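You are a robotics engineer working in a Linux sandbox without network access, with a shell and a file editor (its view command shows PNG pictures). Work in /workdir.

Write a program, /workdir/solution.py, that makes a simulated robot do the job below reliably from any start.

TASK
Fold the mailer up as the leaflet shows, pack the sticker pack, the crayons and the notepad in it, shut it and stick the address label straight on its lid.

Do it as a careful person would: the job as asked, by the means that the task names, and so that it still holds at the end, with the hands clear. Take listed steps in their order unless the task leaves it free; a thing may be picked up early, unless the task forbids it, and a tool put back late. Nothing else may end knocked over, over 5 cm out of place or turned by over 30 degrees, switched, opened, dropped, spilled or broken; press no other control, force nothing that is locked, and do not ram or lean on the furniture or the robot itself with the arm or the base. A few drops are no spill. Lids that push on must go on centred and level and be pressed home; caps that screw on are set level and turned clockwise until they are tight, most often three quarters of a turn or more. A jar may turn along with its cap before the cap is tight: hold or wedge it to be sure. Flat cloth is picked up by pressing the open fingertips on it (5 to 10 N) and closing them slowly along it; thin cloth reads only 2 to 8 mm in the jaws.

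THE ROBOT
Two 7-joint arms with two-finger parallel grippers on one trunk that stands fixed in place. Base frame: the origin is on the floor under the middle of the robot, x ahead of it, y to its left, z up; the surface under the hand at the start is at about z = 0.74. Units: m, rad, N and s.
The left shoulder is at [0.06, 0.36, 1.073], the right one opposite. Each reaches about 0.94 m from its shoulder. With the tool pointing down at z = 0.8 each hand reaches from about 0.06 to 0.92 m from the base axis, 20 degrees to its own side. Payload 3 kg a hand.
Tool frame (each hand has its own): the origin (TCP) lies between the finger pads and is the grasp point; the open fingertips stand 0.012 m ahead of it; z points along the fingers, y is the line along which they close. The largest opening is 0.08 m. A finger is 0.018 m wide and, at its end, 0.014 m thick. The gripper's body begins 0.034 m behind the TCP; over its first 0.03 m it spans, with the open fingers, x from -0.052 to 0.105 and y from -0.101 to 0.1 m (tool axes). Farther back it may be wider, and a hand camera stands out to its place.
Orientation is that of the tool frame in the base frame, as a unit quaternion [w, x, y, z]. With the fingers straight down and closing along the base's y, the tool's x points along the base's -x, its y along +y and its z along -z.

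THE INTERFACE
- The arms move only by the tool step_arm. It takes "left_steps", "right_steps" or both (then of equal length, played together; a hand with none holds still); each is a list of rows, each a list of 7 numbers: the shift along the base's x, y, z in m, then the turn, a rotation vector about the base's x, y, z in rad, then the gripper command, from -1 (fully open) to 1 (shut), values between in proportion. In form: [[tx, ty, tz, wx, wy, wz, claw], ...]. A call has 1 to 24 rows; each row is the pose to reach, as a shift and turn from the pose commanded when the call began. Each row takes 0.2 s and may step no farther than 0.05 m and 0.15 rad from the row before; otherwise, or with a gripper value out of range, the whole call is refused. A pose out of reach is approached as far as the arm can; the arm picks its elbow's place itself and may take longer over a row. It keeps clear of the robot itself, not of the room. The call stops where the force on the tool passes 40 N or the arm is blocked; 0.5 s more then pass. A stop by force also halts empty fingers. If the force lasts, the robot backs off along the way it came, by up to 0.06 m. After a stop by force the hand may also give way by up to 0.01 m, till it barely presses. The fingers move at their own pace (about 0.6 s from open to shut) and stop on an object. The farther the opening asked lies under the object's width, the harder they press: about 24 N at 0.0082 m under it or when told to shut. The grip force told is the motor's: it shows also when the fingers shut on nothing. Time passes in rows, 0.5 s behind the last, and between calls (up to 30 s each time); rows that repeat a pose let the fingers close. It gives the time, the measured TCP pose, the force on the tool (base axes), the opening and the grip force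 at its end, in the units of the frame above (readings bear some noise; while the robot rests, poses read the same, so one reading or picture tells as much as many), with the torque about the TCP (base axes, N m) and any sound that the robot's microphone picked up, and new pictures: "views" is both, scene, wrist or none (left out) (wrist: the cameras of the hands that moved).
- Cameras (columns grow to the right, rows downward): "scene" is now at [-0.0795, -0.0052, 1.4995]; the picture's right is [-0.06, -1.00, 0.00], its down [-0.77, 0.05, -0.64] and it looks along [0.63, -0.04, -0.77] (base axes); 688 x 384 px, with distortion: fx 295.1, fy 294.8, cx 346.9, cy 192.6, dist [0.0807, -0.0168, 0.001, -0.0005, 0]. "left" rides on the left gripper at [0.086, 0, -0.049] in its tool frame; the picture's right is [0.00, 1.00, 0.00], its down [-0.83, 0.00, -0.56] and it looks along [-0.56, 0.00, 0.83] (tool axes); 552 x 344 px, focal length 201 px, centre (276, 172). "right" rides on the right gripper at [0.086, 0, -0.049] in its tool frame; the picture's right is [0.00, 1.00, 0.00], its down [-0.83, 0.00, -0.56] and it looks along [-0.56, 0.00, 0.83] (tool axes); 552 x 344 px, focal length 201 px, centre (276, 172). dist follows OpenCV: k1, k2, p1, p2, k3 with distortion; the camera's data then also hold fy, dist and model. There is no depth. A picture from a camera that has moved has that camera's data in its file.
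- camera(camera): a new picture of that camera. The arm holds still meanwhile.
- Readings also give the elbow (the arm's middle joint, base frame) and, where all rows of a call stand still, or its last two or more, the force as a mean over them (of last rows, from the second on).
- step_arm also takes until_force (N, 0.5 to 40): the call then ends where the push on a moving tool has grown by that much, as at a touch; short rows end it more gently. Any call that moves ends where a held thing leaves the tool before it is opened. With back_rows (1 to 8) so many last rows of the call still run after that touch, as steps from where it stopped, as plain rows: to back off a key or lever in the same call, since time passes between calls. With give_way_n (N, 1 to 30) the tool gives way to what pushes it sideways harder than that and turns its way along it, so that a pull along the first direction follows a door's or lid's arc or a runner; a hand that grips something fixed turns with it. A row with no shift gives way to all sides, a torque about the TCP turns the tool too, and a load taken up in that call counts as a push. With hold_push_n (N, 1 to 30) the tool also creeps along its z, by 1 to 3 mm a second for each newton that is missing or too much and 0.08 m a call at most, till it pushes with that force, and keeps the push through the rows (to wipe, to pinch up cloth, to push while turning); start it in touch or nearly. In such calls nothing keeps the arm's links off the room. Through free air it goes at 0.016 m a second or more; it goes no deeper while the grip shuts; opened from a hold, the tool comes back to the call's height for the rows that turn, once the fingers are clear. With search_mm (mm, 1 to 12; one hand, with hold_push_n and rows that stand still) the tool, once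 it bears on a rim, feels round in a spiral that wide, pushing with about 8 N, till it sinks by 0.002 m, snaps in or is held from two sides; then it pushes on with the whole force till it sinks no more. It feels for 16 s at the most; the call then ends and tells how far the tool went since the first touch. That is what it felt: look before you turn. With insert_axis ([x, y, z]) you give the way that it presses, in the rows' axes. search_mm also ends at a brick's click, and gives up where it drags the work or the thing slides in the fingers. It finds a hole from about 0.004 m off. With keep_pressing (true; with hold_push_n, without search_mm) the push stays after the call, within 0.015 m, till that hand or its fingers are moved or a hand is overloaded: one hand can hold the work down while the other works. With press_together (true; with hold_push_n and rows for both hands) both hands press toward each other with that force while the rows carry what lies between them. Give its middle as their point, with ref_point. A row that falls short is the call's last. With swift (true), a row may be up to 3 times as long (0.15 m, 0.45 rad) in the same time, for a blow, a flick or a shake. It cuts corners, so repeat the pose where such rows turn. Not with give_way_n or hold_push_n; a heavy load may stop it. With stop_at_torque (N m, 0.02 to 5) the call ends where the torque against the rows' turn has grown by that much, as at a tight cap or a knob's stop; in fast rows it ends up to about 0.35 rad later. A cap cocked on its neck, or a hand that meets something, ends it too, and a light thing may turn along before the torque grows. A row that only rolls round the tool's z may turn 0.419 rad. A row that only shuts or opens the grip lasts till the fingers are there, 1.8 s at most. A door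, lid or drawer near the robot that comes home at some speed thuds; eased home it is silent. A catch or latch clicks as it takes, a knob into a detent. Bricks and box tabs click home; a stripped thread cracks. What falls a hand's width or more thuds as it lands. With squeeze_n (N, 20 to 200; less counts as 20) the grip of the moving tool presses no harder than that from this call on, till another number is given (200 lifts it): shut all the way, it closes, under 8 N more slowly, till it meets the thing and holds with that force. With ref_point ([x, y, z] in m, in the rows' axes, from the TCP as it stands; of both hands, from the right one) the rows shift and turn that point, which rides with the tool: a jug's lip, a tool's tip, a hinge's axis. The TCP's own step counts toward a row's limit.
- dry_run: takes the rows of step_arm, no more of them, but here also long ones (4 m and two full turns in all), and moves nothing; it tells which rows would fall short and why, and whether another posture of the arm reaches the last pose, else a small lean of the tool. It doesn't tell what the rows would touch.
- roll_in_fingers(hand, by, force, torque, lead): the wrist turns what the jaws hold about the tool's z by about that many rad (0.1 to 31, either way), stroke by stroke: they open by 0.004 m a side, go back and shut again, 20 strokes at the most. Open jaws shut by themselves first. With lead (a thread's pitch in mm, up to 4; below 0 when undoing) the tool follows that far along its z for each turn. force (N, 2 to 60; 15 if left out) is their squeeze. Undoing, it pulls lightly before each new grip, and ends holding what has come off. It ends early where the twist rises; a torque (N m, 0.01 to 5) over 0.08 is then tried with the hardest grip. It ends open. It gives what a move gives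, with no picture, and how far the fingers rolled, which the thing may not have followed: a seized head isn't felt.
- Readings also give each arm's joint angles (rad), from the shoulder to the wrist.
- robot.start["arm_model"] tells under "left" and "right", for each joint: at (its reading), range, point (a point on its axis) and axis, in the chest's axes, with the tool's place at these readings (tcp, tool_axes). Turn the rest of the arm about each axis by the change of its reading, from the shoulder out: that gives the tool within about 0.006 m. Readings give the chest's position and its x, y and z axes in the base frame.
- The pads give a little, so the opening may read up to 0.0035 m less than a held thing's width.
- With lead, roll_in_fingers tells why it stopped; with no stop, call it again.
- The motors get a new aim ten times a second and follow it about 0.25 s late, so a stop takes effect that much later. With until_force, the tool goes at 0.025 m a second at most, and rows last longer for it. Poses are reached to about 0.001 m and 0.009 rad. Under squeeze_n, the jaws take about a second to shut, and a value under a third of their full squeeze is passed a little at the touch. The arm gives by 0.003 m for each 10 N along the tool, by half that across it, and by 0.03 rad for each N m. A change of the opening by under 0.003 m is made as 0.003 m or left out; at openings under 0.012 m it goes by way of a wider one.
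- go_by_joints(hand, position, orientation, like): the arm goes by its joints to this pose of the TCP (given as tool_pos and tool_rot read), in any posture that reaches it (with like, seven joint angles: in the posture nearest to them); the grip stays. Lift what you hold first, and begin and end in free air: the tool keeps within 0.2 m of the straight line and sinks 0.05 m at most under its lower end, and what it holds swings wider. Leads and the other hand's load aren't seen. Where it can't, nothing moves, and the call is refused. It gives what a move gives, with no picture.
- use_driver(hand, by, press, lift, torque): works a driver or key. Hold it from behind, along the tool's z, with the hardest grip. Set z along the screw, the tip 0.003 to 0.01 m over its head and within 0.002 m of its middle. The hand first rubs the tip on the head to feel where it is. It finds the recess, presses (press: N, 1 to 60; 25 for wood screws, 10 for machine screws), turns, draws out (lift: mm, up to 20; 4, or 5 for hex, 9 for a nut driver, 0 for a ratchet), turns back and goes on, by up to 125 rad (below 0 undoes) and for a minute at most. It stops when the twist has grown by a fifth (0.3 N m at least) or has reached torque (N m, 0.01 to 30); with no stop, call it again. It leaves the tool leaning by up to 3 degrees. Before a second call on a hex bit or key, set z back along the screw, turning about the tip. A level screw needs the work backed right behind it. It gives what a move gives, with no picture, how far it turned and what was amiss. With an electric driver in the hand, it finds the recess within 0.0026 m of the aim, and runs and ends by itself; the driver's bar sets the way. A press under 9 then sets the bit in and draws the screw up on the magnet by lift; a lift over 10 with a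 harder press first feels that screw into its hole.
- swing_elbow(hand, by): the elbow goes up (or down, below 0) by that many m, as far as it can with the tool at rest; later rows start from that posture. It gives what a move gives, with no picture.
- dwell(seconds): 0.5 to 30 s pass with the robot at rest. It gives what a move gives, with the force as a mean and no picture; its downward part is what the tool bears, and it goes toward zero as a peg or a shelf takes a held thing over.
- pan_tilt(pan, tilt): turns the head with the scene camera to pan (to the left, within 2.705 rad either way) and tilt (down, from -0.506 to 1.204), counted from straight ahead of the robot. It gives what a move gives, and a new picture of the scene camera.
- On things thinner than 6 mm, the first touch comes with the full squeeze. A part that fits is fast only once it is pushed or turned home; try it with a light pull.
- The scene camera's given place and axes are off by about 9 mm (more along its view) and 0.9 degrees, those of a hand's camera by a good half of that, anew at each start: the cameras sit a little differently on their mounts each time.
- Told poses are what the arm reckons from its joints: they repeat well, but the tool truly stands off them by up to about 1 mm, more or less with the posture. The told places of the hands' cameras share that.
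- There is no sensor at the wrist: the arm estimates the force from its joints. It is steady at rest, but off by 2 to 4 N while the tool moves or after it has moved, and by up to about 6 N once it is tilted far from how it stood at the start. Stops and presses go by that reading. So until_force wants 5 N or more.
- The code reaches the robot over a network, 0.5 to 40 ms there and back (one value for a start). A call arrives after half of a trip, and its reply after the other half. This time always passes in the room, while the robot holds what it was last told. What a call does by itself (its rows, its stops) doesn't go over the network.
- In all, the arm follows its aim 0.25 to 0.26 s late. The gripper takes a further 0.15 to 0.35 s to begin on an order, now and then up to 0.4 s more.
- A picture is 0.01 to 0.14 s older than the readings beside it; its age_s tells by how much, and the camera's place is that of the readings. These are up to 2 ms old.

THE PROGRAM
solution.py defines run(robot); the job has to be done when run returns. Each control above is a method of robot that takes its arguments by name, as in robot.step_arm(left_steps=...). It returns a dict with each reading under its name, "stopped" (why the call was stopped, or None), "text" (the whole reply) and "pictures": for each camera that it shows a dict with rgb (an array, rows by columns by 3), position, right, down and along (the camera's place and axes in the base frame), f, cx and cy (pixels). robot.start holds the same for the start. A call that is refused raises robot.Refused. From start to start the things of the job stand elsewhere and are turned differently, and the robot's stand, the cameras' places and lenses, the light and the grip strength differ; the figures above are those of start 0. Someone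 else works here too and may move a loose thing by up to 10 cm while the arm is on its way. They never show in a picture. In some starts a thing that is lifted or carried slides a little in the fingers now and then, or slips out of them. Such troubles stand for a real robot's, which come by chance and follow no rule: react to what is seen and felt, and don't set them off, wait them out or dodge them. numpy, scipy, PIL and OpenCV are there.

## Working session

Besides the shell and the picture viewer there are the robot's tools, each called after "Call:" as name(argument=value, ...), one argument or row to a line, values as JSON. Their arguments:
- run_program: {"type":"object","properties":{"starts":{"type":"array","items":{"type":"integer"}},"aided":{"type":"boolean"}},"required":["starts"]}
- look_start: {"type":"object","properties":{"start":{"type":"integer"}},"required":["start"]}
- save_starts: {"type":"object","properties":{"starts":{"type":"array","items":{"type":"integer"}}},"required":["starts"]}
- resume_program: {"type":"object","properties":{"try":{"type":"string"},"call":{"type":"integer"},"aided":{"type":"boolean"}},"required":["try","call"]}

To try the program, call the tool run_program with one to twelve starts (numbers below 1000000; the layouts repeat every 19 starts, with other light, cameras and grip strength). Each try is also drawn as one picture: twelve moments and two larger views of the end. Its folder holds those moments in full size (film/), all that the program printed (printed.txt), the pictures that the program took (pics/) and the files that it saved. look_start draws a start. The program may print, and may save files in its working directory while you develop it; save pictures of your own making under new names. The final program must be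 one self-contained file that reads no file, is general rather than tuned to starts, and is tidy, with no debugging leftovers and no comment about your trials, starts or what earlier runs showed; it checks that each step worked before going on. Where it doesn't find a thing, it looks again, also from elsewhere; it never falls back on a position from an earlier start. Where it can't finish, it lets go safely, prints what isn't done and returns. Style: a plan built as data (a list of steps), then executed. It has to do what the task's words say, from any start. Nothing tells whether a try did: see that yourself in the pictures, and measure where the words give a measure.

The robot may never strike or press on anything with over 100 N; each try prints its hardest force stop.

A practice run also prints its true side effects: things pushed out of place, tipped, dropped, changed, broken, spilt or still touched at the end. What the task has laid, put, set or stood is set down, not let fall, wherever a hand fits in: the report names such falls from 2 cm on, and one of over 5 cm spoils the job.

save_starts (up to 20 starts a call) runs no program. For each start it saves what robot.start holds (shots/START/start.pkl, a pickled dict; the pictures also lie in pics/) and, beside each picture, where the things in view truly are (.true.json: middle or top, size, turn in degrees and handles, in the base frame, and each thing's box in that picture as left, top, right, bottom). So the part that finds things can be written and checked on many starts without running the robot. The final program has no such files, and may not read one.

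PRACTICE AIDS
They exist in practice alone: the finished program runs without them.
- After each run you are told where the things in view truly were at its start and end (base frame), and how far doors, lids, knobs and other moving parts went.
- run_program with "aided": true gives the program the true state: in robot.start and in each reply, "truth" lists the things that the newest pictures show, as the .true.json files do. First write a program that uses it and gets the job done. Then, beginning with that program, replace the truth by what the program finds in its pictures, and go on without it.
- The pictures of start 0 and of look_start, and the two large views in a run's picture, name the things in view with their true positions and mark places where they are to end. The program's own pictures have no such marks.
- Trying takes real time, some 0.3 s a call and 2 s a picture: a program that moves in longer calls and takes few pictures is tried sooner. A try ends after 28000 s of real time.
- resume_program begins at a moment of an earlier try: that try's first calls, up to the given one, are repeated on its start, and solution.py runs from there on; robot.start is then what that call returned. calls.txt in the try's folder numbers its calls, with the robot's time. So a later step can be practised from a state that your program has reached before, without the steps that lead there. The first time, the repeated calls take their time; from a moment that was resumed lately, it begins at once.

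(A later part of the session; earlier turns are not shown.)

```bash
cd /workdir; cat src/b_model.py; cat src/d_ops.py
```

```text
# ---------------------------------------------------------------- the blank

CARD = 3.0
Panel = namedtuple("Panel", "parent pivot outward outline")


def _flap(parent, pivot, outward, half_outline):
    """A flap that is symmetric about its middle; the outline is given as (along the crease, outward)."""
    outline = half_outline + [(-a, b) for a, b in reversed(half_outline)]
    across = heading(outward - 90)[:2]
    return Panel(parent, np.array(pivot), outward,
                 np.array([pivot + a * across + b * heading(outward)[:2] for a, b in outline]))


def _blank():
    """The panels in the blank's frame: X to the right, Y toward the lid, origin in the middle of the base."""
    panels = {
        "base": Panel(None, np.zeros(2), 0, np.array([(98.3, -59), (98.3, 59), (-98.3, 59), (-98.3, -59)])),
        "front wall": _flap("base", (0, -59.0), -90, [(94.8, 0), (94.8, 58)]),
        "back wall": _flap("base", (0, 59.0), 90, [(94.8, 0), (94.8, 58.1)]),
        "lid": _flap("back wall", (0, 117.1), 90, [(87, 0), (87, 114.6)]),
        "tuck flap": _flap("lid", (0, 231.7), 90, [(82, 0), (82, 35), (70, 51)]),
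    }
    ear = [(94.8, 62), (147, 62), (150, 65), (150, 99), (126, 112), (94.8, 115)]
    wing = [(87, 118), (100, 124), (115, 139), (128, 157), (136, 172), (136, 207), (87, 230)]
    for hand, s in SIDE.items():
        out = 90 - 90 * s
        panels.update({
            hand + " front ear": Panel("front wall", np.array([94.8 * s, -88]), out, np.array(ear) * (s, -1)),
            hand + " back ear": Panel("back wall", np.array([94.8 * s, 88]), out, np.array(ear) * (s, 1)),
            hand + " lid wing": Panel("lid", np.array([87.0 * s, 170]), out, np.array(wing) * (s, 1)),
            hand + " outer wall": _flap("base", (98.3 * s, 0), out, [(56, 0), (56, 58.1)]),
            hand + " wall top": _flap(hand + " outer wall", (156.4 * s, 0), out, [(56, 0), (56, 6.7)]),
            hand + " inner wall": _flap(hand + " wall top", (163.1 * s, 0), out, [(54, 0), (54, 56)]),
        })
    return panels


PANELS = _blank()


def fold(angles):
    """For each panel the rotation and shift that take its flat coordinates to the folded ones."""
    placed = {}
    for name, panel in PANELS.items():
        if panel.parent is None:
            placed[name] = (np.eye(3), np.zeros(3))
            continue
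        pivot = np.array([*panel.pivot, CARD / 2])
        own = turn(heading(panel.outward - 90), angles.get(name, 0.0))
        axes, shift = placed[panel.parent]
        placed[name] = (axes @ own, shift + axes @ (pivot - own @ pivot))
    return placed


# ---------------------------------------------------------------- folding

INWARD, AHEAD, OUTWARD, BEHIND = 180.0, 90.0, 0.0, 270.0     # bearings in a hand's own frame
ELBOWS_UP = (0.08, -0.32, 0.0, 2.79, 0.0, 0.67, 0.08)
ELBOWS_OUT = (1.19, -0.73, -1.19, 2.72, -0.86, 0.95, 0.71)
GX, GL, EAR, RL, UPTO = 80, 0, 170, 0, 75
SET_TIME = 25.0             # s that a crease is held over-bent, so that it stays folded


def span(start, end, step):
    return np.linspace(start, end, int(np.ceil(abs(end - start) / step)) + 1)


class Folder:
    """The hand movements of the job. `self.mailer` is the frame of the blank's base."""

    def __init__(self, robot):
        self.arms = Arms(robot)
        self.mailer = None
        self.bends = {}
        self.edge = None

    def parked(self, hand):
        _, middle, table = self.mailer.origin
        y = min(middle - 0.33, -0.33) if hand == "right" else np.clip(middle + 0.33, 0.3, 0.4)
        return Frame((0.43, y, table), -90).pose((0, 0, 190), attitude(BEHIND))

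    def park(self, *hands):
        self.arms.move({hand: [self.parked(hand)] for hand in hands or HANDS})

    def set_elbows(self, joints):
        for hand in HANDS:
            self.arms.take_posture(hand, joints)

    def press(self, hand, pose, newtons):
        """Sets the fingers down on the card at `pose` and leans on it."""
        self.arms.go(hand, raised(pose, 5))
        self.arms.go(hand, raised(pose, -GIVE * newtons), pace=4, rest=1)

    # -- sliding the flat blank

    def slide_blank(self, goal, reach=120.0):
        """One stroke of both hands, pressed on the blank, toward the goal frame."""
        arms, start = self.arms, self.mailer
        angle = np.clip(wrap(goal.yaw - start.yaw), -60, 60)
        bearing = start.yaw
        def fingers(hand, share, height):
            frame = Frame(start.origin + (goal.origin - start.origin) * share, bearing + angle * share).of(hand)
            return frame.pose((reach, 0, height), attitude(OUTWARD, 12, OUTWARD))
        arms.move({hand: [fingers(hand, 0, 70), fingers(hand, 0, 9)] for hand in HANDS})
        arms.move({hand: [fingers(hand, 0, 1)] for hand in HANDS}, pace=3, rest=1)
        arms.move({hand: [fingers(hand, share, 1) for share in span(0, 1, 0.125)] for hand in HANDS}, pace=5)
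        arms.move({hand: [fingers(hand, 1, 70)] for hand in HANDS})

    # -- the back wall

    def lid_shelf(self, hand, angle, aside=0.0):
        """The pose of an open hand whose lower finger carries the tuck flap, with the back wall bent by `angle`."""
        along = np.array([0, np.cos(np.radians(angle)), np.sin(np.radians(angle))])
        at = np.array([58 + aside, 59, -20]) + 205 * along
        return self.mailer.of(hand).pose(at, attitude(BEHIND, 48, OUTWARD), WIDEST, (0, -WIDEST / 2, FINGERTIP))

    def lid_pusher(self, hand, angle, aside=0.0, gap=0.0):
        """The pose of a finger behind the lid, with the back wall bent by `angle`."""
        radius = np.interp(angle, [90, 135], [200, 120])
        axes = attitude(BEHIND, np.interp(angle, [90, 135], [42, 22]), np.interp(angle, [80, 125], [0, 90]))
        along, normal = (np.array([0, np.cos(a), np.sin(a)]) for a in np.radians([angle, angle + 90]))
        at = np.array([np.interp(angle, [80, 115], [58, 0]) + aside, 59, 1.5]) + radius * along - (1.5 + gap) * normal
        return self.mailer.of(hand).pose(at, axes, point=leading_corner(axes, normal))

    def hold_side_down(self, hand):
        holder = self.mailer.of(hand).pose((188, 0, CARD), attitude(OUTWARD), gap=70)
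        self.arms.go(hand, raised(holder, 110))
        self.press(hand, holder, 16)

    def release_side(self, hand):
        self.arms.go(hand, raised(self.arms.aim[hand], 110))

    def start_back_wall(self, hand):
        arms, helper = self.arms, OTHER[hand]
        frame = self.mailer.of(helper)
        tipper = frame.pose((20, -113, 0), attitude(BEHIND))
        beside = self.lid_shelf(hand, 17, 38)
        arms.move({helper: [raised(tipper, 70), raised(tipper, 9)], hand: [raised(beside, 70), beside]})
        arms.go(helper, raised(tipper, -4.0), pace=3, rest=2)
        self.note("seesaw")
        arms.go(hand, self.lid_shelf(hand, 17), pace=12)
        arms.go(helper, raised(tipper, 20), pace=5)
        on_base = frame.pose((20, -25, CARD), attitude(BEHIND))
        arms.go(helper, raised(on_base, 40))
        self.note("hooked")
        self.press(helper, on_base, 15)
        arms.go(hand, *[self.lid_shelf(hand, a) for a in span(17, 60, 8)], pace=20, rest=2)
        self.note("stage 1")
        arms.go(hand, *[self.lid_shelf(hand, a) for a in span(60, 21, 8)], self.lid_shelf(hand, 21, 100), pace=20)
        arms.move({hand: [raised(self.lid_shelf(hand, 21, 100), 90), self.parked(hand)],
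                   helper: [raised(on_base, 90), self.parked(helper)]})

    def raise_back_wall(self, hand):
        arms, rest = self.arms, self.bends["back wall"]
        beside = self.lid_pusher(hand, rest, 60, 24)
        arms.go(hand, raised(beside, 70), beside)
        arms.go(hand, self.lid_pusher(hand, rest, 0, 24), pace=12)
        arms.go(hand, *[self.lid_pusher(hand, a) for a in span(rest, 154, 6)], pace=20)
        self.note("deep")
        arms.wait(SET_TIME)
        self.note("held")
        arms.go(hand, *[self.lid_pusher(hand, a) for a in span(154, 82, 6)], pace=25)
        arms.go(hand, self.lid_pusher(hand, 82, 120), self.parked(hand))

    # -- the front wall

    def wall_pusher(self, hand, angle, gap=0.0):
        """The pose of a finger under the front wall, bent by `angle`."""
        along, normal = (np.array([0, -np.cos(a), np.sin(a)]) for a in np.radians([angle, angle + 90]))
        axes = attitude(AHEAD, np.interp(angle, [0, 20], [30, 43]), BEHIND)
        at = np.array([35, -58, 1.5]) - (1.5 + gap) * normal
        at += 58 * along + 10 * axes[:, 2] if angle < 45 else 46 * along
        return self.mailer.of(hand).pose(at, axes, point=leading_corner(axes, normal))

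    def raise_front_wall(self, hand):
        arms, helper = self.arms, OTHER[hand]
        holder = self.mailer.of(helper).pose((25, 15, CARD), attitude(BEHIND, 42, AHEAD), point=(-9, 0, FINGERTIP))
        under = self.wall_pusher(hand, -1, 2)
        before = shifted(under, -12 * self.mailer.axes[:, 1])
        arms.move({hand: [raised(before, 70), before, under], helper: [raised(holder, 100), raised(holder, 30)]})
        self.press(helper, holder, 24)
        arms.go(hand, *[self.wall_pusher(hand, a) for a in span(0, 143, 10)], pace=12)
        self.note("deep")
        arms.wait(SET_TIME)
        self.note("held")
        arms.go(hand, *[self.wall_pusher(hand, a, 2) for a in span(143, 70, 10)], pace=20)
        arms.move({hand: [raised(self.wall_pusher(hand, 70, 10), 70), self.parked(hand)],
                   helper: [raised(holder, 120), self.parked(helper)]})

    # -- the sides

    def wall_grip(self, hand, frame=None, lift=0.0, gap=0.0, lean=0.0):
        """The pose of a hand that holds the front wall, with the mailer standing at `frame`."""
        at = (GX - lean / 5, -59, 46 + lift + lean / 15)
        return (frame or self.mailer).of(hand).pose(at, attitude(OUTWARD, lean, OUTWARD), gap, (0, 0, 0))

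    def take_front_wall(self, hand, lean=0.0):
        arms = self.arms
        around = self.wall_grip(hand, gap=50, lean=lean)
        before = shifted(around, -12 * self.mailer.axes[:, 1])
        aside = shifted(before, 90 * self.mailer.of(hand).axes[:, 0])
        arms.go(hand, raised(aside, 50), raised(before, 50), around)
        if not 1.0 < arms.grip(hand, 0) < 8.0:
            raise Trouble("the front wall is not between the fingers")

    def hold_corner_down(self, hand, lean=35.0):
        self.take_front_wall(hand, lean)
        self.arms.go(hand, self.wall_grip(hand, lift=-6, lean=lean), pace=3)

    def carry(self, hand, goal):
        self.arms.go(hand, self.wall_grip(hand, lift=2), self.wall_grip(hand, goal, 2), self.wall_grip(hand, goal, -3), pace=12, swing=0.05)
        self.mailer = goal

    def let_go(self, hand):
        arms, back = self.arms, -self.mailer.axes[:, 1]
        arms.grip(hand, 50)
        above = raised(arms.aim[hand], 45)
        arms.go(hand, shifted(above, 8 * back), shifted(raised(above, 30), 45 * back))

    def front_ear_pusher(self, hand, angle, slack=0.0):
        """The pose of a finger behind the front ear, bent by `angle`."""
        axes, normal = attitude(np.interp(angle, [40, 100], [-55, -75]), 8, -30), heading(angle + 90)
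        at = (94.8, -59, 36) + np.interp(angle, [0, 60], [50, 42]) * heading(angle) - (CARD / 2 + slack) * normal
        return self.mailer.of(hand).pose(at, axes, point=leading_corner(axes, normal))

    def back_ear_pusher(self, hand, angle, slack=0.0):
        """The pose of a hand astride the back ear, bent by `angle`; it keeps in front of the lid."""
        camera, toward, gap = (np.interp(angle, [10, 40, 55, 70, 125, 150], values) for values in
                               ([12, -3, -35, -62, -85, -88], [12, 0, -18, -38, -45, -55], [70, 48, 34, 30, 30, 4]))
        axes, normal = attitude(camera, np.interp(angle, [110, 150], [30, 24]), toward), heading(-angle - 90)
        at = (94.8, 60, 28) + np.interp(angle, [30, 85, 128], [46, 33, 50]) * heading(-angle) - (CARD / 2 + slack) * normal
        return self.mailer.of(hand).pose(at, axes, gap, (leading_corner(axes, normal)[0], -gap / 2, FINGERTIP))

    def fold_front_ear(self, hand):
        arms, pusher = self.arms, self.front_ear_pusher
        arms.go(hand, raised(pusher(hand, 0, 14), 70), pusher(hand, 0, 14))
        arms.go(hand, *[pusher(hand, a) for a in span(0, 150, 15)], pace=12, rest=3)
        self.note("ear")
        arms.go(hand, *[pusher(hand, a, 3) for a in span(150, 75, 15)], pusher(hand, 68, 15), raised(pusher(hand, 68, 15), 50), pace=20)

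    def fold_back_ear(self, hand):
        arms, pusher = self.arms, self.back_ear_pusher
        astride = pusher(hand, 0, 14)
        above = raised(astride, 62)
        arms.go(hand, shifted(above, 30 * self.mailer.of(hand).axes[:, 0]), above, astride)
        arms.go(hand, *[pusher(hand, a) for a in span(0, EAR, 12)], pace=12, rest=3)
        self.note("ear")
        clear = pusher(hand, 78, 10)
        arms.go(hand, *[pusher(hand, a, 3) for a in span(EAR, 85, 15)], clear, drawn_back(clear, 50), pace=20)

    def side_shelf(self, hand, tip, lean=42.0, gap=WIDEST, along=-42.0):
        """The pose of an open hand, leaning outward, with the outer finger's tip at `tip` (X, height)."""
        return self.mailer.of(hand).pose((tip[0], along, tip[1]), attitude(BEHIND, lean, OUTWARD), gap, (0, -gap / 2, FINGERTIP))

    def side_pusher(self, hand, angle):
        """The pose of the outer finger just above the outer wall, bent by `angle`."""
        tip = (98.3, 0) + 58 * heading(angle)[:2] + 27 * heading(angle + 36)[:2]
        return self.side_shelf(hand, tip, *(np.interp(angle, [25, 85], v) for v in ([42, 22], [WIDEST, 55], [-30, -5])))

    def roller(self, hand, pad, height, gap):
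        """The pose with the inner finger's pad at X = `pad` and its tip at that height."""
        axes = attitude(BEHIND, RL, OUTWARD)
        return self.mailer.of(hand).pose((pad, -6, height), axes, gap, (0, gap / 2, FINGERTIP))

    def raise_side(self, hand):
        arms, helper = self.arms, OTHER[hand]
        aside = self.side_shelf(hand, (232, 14))
        arms.go(hand, raised(aside, 60))
        arms.move({hand: [aside], helper: [self.wall_grip(helper, lift=40)]}, pace=12, rest=1)
        arms.go(hand, self.side_shelf(hand, (206, 14)), pace=8)
        arms.move({helper: [self.wall_grip(helper, lift=-3)], hand: [self.side_shelf(hand, (197, 27))]}, pace=8)
        arms.go(hand, *[self.side_pusher(hand, a) for a in span(12, UPTO, 8)], pace=10, rest=1)
        self.note("up")
        arms.go(hand, *[self.side_pusher(hand, a) for a in span(UPTO, 28, 8)], pace=20)
        self.note("rest")

    def square_back_wall(self, hand):
        """Pushes the lid from behind, so that the back wall stands as upright as its crease allows."""
        arms = self.arms
        def behind(angle, out):
            at = (out, 59 + 195 * np.cos(np.radians(angle)), 195)
            return self.mailer.of(hand).pose(at, attitude(BEHIND, 42, OUTWARD), point=(9, 14, FINGERTIP))
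        arms.go(hand, opened(raised(arms.aim[hand], 50), 40), behind(95, 165), behind(68, 150), behind(68, 55))
        arms.go(hand, behind(103, 55), pace=12, rest=2)
        self.note("squared")
        arms.go(hand, behind(80, 55), pace=12)
        arms.go(hand, behind(80, 165))
        self.note("left")

    def roll_side(self, hand):
        arms = self.arms
        arms.go(hand, self.roller(hand, 215, 150, 30), self.roller(hand, 210, 68, 30))
        arms.go(hand, *[self.roller(hand, pad, height, 30 if pad > 120 else 65) for pad, height in
                        ((165, 78), (125, 84), (102, 79), (84, 68), (72, 58), (62, 46), (60, 28), (62, 20))], pace=7)
        self.note("roll")
        arms.go(hand, self.roller(hand, 74, 20, 28), self.roller(hand, 84, 20, 17), self.roller(hand, 95, 20, 0), pace=2, rest=3)
        self.note("clamp")
        arms.go(hand, self.roller(hand, 95, 6, 0), pace=2, rest=2)
        self.note("pressed")
        arms.go(hand, self.roller(hand, 95, 18, 0))
        arms.go(hand, self.roller(hand, 80, 20, 30), rest=3)
        arms.go(hand, self.roller(hand, 80, 90, 30))
        self.note("open")

    # -- packing

    def item_grip(self, frame, at, gap):
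        return frame.pose(at, attitude(BEHIND, 10, BEHIND), gap)

    def pick_item(self, item, width):
        """`item` is the frame of the thing's top, with Y along it."""
        arms, gap = self.arms, width + 14
        arms.go("left", self.item_grip(item, (0, 0, 50), gap))
        arms.go("left", self.item_grip(item, (0, 0, -9), gap), pace=12)
        if abs(arms.grip("left", width - 10) - width) > 5:
            raise Trouble("the thing is not between the fingers")
        arms.go("left", raised(arms.aim["left"], 85), pace=20)

    def lay_item(self, x, height, width):
        arms = self.arms
        def at(*point, gap=width - 10):
            return self.item_grip(self.mailer, point, gap)
        arms.go("left", at(-250, -45, 95), at(x, -30, 95), at(x, -4, 80))
        self.note("over")
        arms.go("left", at(x, 0, 62), at(x, 2, height), pace=8)
        arms.grip("left", width + 8)
        arms.go("left", at(x, -5, 70, gap=width + 8), at(x, -45, 110, gap=width + 8))
        self.note("laid")
        arms.go("left", at(-250, -45, 110, gap=width + 14))

    # -- shutting

    def on_panel(self, name, point, bends):
        """Where a point of the flat blank lies in the formed box with these further bends, and its panel's axes."""
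        axes, shift = fold({"back wall": 90, **bends})[name]
        return axes @ np.array(point, float) + shift, axes

    def wing_pusher(self, hand, lid, wing, twist, lean, gap):
        """The pose of a hand astride a lid wing, with its rear finger on the wing's back."""
        at = self.on_panel("right lid wing", (107, 197, 0), {"lid": lid, "right lid wing": wing})[0]
        axes = attitude(-twist, lean, -twist)
        return self.mailer.of(hand).pose(at, axes, gap, (-9, -gap / 2, FINGERTIP))

    def tuck_wings(self):
        arms, lid = self.arms, self.bends["lid"]
        def both(*stations, **options):
            arms.move({hand: [self.wing_pusher(hand, *station) for station in stations] for hand in HANDS}, **options)
        astride = {hand: shifted(self.wing_pusher(hand, lid, 0, 0, 27, 50), 23 * self.mailer.axes[:, 1]) for hand in HANDS}
        arms.move({hand: [shifted(raised(astride[hand], 40), 90 * self.mailer.of(hand).axes[:, 0]), astride[hand]] for hand in HANDS})
        self.note("astride")
        both((4, 0, 0, 27, 6), pace=6, rest=2)
        both(*[(4, wing, wing + 6, 27, 6) for wing in span(0, 46, 10)], pace=8)
        self.note("turned")
        both((8, 56, 46, 28, 22), (10, 70, 32, 31, 34), (12, 85, 18, 35, 44), (12, 103, 6, 40, 46), pace=5)
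        self.note("squeezed")
        both(*[(angle, 103, 6, 41, 46) for angle in span(12, 36, 6)], pace=5)
        self.note("entering")
        both(*[(angle, 103, 6, 41, 46) for angle in span(36, 58, 6)], pace=5)
        self.note("in")
        away = {hand: shifted(arms.aim[hand], 45 * self.mailer.of(hand).axes[:, 0]) for hand in HANDS}
        arms.move({hand: [away[hand], raised(away[hand], 70)] for hand in HANDS}, pace=20)

    # -- the label

    def label_grip(self, frame, at, gap=0.0, slope=40.0):
        """The pose of the right hand with its pads sloping toward the label's far end and their foremost corner at `at`."""
        closing = turn((1, 0, 0), -slope) @ UP
        axes = turn(closing, 50) @ attitude(INWARD, 90 - slope, BEHIND)
        return frame.pose(at, axes, gap, (-9, 0, FINGERTIP))
```

```bash
cd /workdir; cat harness.py; cat offline.py; cat rr.sh; cat viz.py; cat tmp/t.py; nproc; free -g
```

```text
"""Practice only: logging, truth instead of vision, offline checks."""
import json,glob,sys
class Counting:
    def __init__(s,robot,log): s._r=robot; s.n=0; s._log=log; s.start=robot.start; s.Refused=robot.Refused
    def __getattr__(s,k):
        f=getattr(s._r,k)
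        def g(**a):
            r=f(**a); s.n+=1; s._log(k,a,r); return r
        return g
class Aided:
    quiet=False; joints=(); cams=('scene','left','right'); watch=()
    def begin(s,robot,first=0):
        s.logf=open('log.txt','w'); s.arms.robot=Counting(robot,s.logcall); s.arms.robot.n=first; s.T={}; s.absorb(robot.start)
    def log(s,*a): print(*a,file=s.logf,flush=True)
    def state(s,r=None):
        old=s.arms.reply; s.arms.reply=r or old
        f=lambda v:','.join(f'{x:.0f}' for x in v); m=s.mailer or Frame([0,0,.74],-90)
        o=' | '.join(f"{h[0]} {f(m.local(s.arms.tip(h)))} F {f(s.arms.force(h)@m.axes)} o{s.arms.opening(h):.0f} e{100*abs(s.arms.reply[h+'_elbow'][1]):.0f}" for h in HANDS)
        s.arms.reply=old; return o
    def logcall(s,k,a,r):
        t=r.get('text',''); extra=[l for l in t.split('\n') if l.strip() and not l.startswith(('time','left_','right_','chest','head pan','stopped','stops so far')) and 'joints allow' not in l and 'icture' not in l]
        if k in('camera','dry_run'): return
        s.emax=max(getattr(s,'emax',0),r['left_elbow'][1])
        if s.joints: s.log('     ',s.arms.robot.n,k,round(r['time'],1),*[f"{np.round(r[h+'_joint angles'],1)} {s.arms.chains[h].swing(np.array(r[h+'_joint angles'])):.0f} y{r[h+'_elbow'][1]:.2f}" for h in s.joints])
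        if k=='swing_elbow': return
        if extra or r.get('stopped') or not s.quiet: s.log(s.arms.robot.n,f"t={r['time']:.0f}",s.state(r),(r.get('stopped') or '')[:70],' '.join(extra)[:200])
    def absorb(s,r):
        T=r.get('truth') or []
        if isinstance(T,dict): T=T.get('things',T)
        s.seen={t['name']:t for t in T}; s.T.update(s.seen)
    def note(s,tag,cams=None):
        seen={}
        for c in cams or s.cams: s.absorb(s.arms.robot.camera(camera=c)); seen.update(s.seen)
        o=[]
        if 'mailer back wall' not in seen and 'mailer' in seen:
            m=seen['mailer']; F=Frame(m['centre'],m['yaw'])
            for n in ('mailer left back ear','mailer right back ear','mailer lid'):
                if n in seen and 'pivot' in seen[n]:
                    p=F.local(seen[n]['pivot']); o.append(f"bw~{np.degrees(np.arctan2(p[2],p[1]-59)):.0f}")
        for n,t in seen.items():
            if 'now' in t and abs(t['now'])>1.4: o.append(f"{''.join(w[0] for w in n.split()[1:]).upper()}={t['now']:.0f}")
            elif (n=='mailer' or n in s.watch) and s.mailer: o.append(f"[{n} {np.round(s.mailer.local(t['centre'])).astype(int)} yaw {wrap(t['yaw']-s.mailer.yaw):.0f} tilt {t['tilt']}]" if 'yaw' in t else f"[{n} {np.round(s.mailer.local(t['centre']))}]")
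        s.log(f'  #{s.arms.robot.n} {tag}:',' '.join(o),'|',s.state(),f"emax {getattr(s,'emax',0):.2f}"); s.emax=0
    def locate(s,tag='locate'):
        s.note(tag)
        m=s.T['mailer']; s.mailer=Frame([*m['centre'][:2],.74],m['yaw'])
        s.bends={n[7:]:t['now'] for n,t in s.T.items() if 'now' in t}
import sys,json,glob; sys.path.insert(0,'/workdir')
import model
exec(''.join(open(f).read() for f in ['src/a_core.py','src/b_model.py']+sorted(glob.glob('src/c_*.py'))+sorted(glob.glob('src/d_*.py'))))
EDGE=[e-.008 for e in (.303,.418,.282,.295,.297,.248,.331,.333,.354,.291,.354,.325,.337,.398,.289,.242,.284,.279,.375)]
WALL=[.72,.82,.78,.77,.71,.64,.72,.69,.65,.73,.69,.68,.66,.86,.75,.64,.68,.66,.71]
def layout(s):
    T={t['name']:t for f in glob.glob(f'shots/{s}/pics/*.true.json') for t in json.load(open(f))['things']}
    st,lb=T['sticker pack'],T['address label']
    tray=('tray',np.array([*st['centre'][:2],.751]),turn(UP,st['yaw']),np.array([.08,.12,.011]))
    R=turn(UP,lb['yaw']); fd=('feeder',np.array([*lb['centre'][:2],.7775])+R[:,1]*.029,R,np.array([.06,.072,.0385]))
    leaf=('leaflet',np.array([EDGE[s]+.46,0,.89]),np.eye(3),np.array([.02,.25,.15]))
    wall=('wall',np.array([.3,WALL[s]+.05,1.]),np.eye(3),np.array([2,.05,1.]))
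    return T,[tray,fd,leaf,wall]
def panel_boxes(frame,bends):
    out=[]; P=fold(bends)
    for n,p in PANELS.items():
        A,b=P[n]; L=[(p.outline.min(0),p.outline.max(0))]; g=np.sign(p.pivot[0])
        if 'wing' in n: L=[((87,165),(136,210)),((87,143),(122,218)),((87,125),(104,226))]
        if 'ear' in n: e=np.sign(p.pivot[1]); L=[((95,62*e),(150,102*e)),((95,62*e),(130,114*e))]
        for lo,hi in L:
            lo,hi=(np.array(v,float)*(g if len(L)>1 else 1,1) for v in (lo,hi))
            out.append(('m '+n,frame.world(A@np.array([*(lo+hi)/2,1.5])+b),frame.axes@A,np.array([*abs(hi-lo)/2,1.5])/1000))
    return out
class Dry(Folder):
    def __init__(s,start):
        s.T,obst=layout(start); s.fake=model.Fake(start,obst); s.fake.edge=EDGE[start]
        Folder.__init__(s,s.fake); s.fake.chains=s.arms.chains; s.edge=EDGE[start]; m=s.T['mailer']; s.mailer=Frame([*m['centre'][:2],.74],m['yaw'])
        s.hide=(); s.fake.extra=lambda:[b for b in panel_boxes(s.mailer,s.bends) if b[0][2:] not in s.hide]
    def note(s,tag,cams=None): s.fake.tag=s.op+'>'+tag
    def locate(s,tag=''): pass
    def do(s,op,*a,**k): s.op=s.fake.tag=op+''.join(' '+x[0] for x in a if isinstance(x,str)); getattr(s,op)(*a,**k)
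def swung(pose,deg,h='right'):
    """joints for pose with the elbow swung outward by about deg"""
    a=model.Arm(h); q,e=a.ik(pose.place,pose.axes,np.array(ELBOWS_UP),100)
    def ang(q):
        P=a.fk(q)[2]; u=P[4]-P[1]; u/=np.linalg.norm(u); up=UP-u*u[2]; up/=np.linalg.norm(up); out=np.cross(u,up)*SIDE[h]
        return np.degrees(np.arctan2((P[3]-P[1])@out,(P[3]-P[1])@up))
    for i in range(400):
        d=deg-ang(q)
        if abs(d)<.5: break
        t,T,P,A=a.fk(q); J=np.vstack([np.cross(A,t-P).T,A.T]); n=np.linalg.svd(J)[2][-1]
        n*=np.sign((ang(q+1e-3*n)-ang(q))*d); q,e=a.ik(pose.place,pose.axes,q+n*min(.05,abs(d)/100),3)
    return q,a.fk(q)[2][3]
#!/bin/bash
# rr.sh pattern cols scale logskip
cd /workdir; python3 show.py - "${1:--}" ${2:-3} ${3:-0.8} ${5:-0} ${6:-999}; tail -n +${4:-1} $(ls -d runs/* | tail -1)/log.txt; date +%T
import cv2, json, numpy as np
def loadpic(base):
    c=json.load(open(base+'.json')); c={k:(np.array(v) if isinstance(v,list) else v) for k,v in c.items()}
    c['rgb']=cv2.imread(base+'.png')[:,:,::-1].copy(); return c
def project(c,P):
    d=np.asarray(P,float)-c['position']; z=d@c['along']; x=d@c['right']/z; y=d@c['down']/z
    if 'dist' in c:
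        k1,k2,p1,p2,k3=c['dist']; r=x*x+y*y; g=1+k1*r+k2*r*r+k3*r**3
        x,y=x*g+2*p1*x*y+p2*(r+2*x*x), y*g+p1*(r+2*y*y)+2*p2*x*y
    return np.stack([c['cx']+c['f']*x, c['cy']+c.get('fy',c['f'])*y],-1)
def rectify(c,o,yaw,xr,yr,res,z):
    xs=np.arange(xr[0],xr[1],res); ys=np.arange(yr[1],yr[0],-res)
    X,Y=np.meshgrid(xs,ys); ca,sa=np.cos(yaw),np.sin(yaw)
    P=np.stack([o[0]+ca*X-sa*Y,o[1]+sa*X+ca*Y,np.full_like(X,z)],-1)
    uv=project(c,P).astype(np.float32)
    return cv2.remap(c['rgb'],uv[...,0],uv[...,1],cv2.INTER_CUBIC)
def ray(c,uv):
    uv=np.asarray(uv,float); x=(uv[...,0]-c['cx'])/c['f']; y=(uv[...,1]-c['cy'])/c.get('fy',c['f'])
    if 'dist' in c:
        k1,k2,p1,p2,k3=c['dist']; x0,y0=x,y
        for _ in range(8):
            r=x*x+y*y; g=1+k1*r+k2*r*r+k3*r**3
            x,y=(x0-2*p1*x*y-p2*(r+2*x*x))/g,(y0-p1*(r+2*y*y)-2*p2*x*y)/g
    return x[...,None]*c['right']+y[...,None]*c['down']+c['along']
def back(c,uv,z):
    d=ray(c,uv); return c['position']+d*((z-c['position'][2])/d[...,2])[...,None]
exec(open('offline.py').read())
FORMED={'front wall':90,'back wall':90,'lid':8,**{f'{h} {n}':90 for h in HANDS for n in ('front ear','back ear','outer wall','wall top','inner wall')}}
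def item(t): return Frame([*t['centre'][:2],t['centre'][2]+t['size'][2]/2],wrap(t['yaw'],180)-90)
for x,y in ((.47,0),(.43,0),(.5,0),(.47,-.1),(.47,-.2)):
    d=Dry(0); d.mailer=Frame([x,y,.74],-90); d.bends=dict(FORMED)
    d.do('park'); d.do('set_elbows',ELBOWS_UP); d.fake.worst={}
    d.hide=('left lid wing','right lid wing')
    wp=d.wing_pusher
    def note(tag,cams=None):
        d.fake.tag=tag; print('   ',tag,*[np.round(d.fake.arm[h].q,1) for h in HANDS])
        if tag=='squeezed': d.bends['lid']=24
        if tag=='entering': d.bends['lid']=47
    d.note=note
    print(x,y); d.do('tuck_wings')
    print('\n'.join(d.fake.report(dict(reach=8,arms=45,table=6,room=10,mailer=8,elbow=160))))
2
               total        used        free      shared  buff/cache   available
Mem:               3           0           3           0           0           3
Swap:              0           0           0
```

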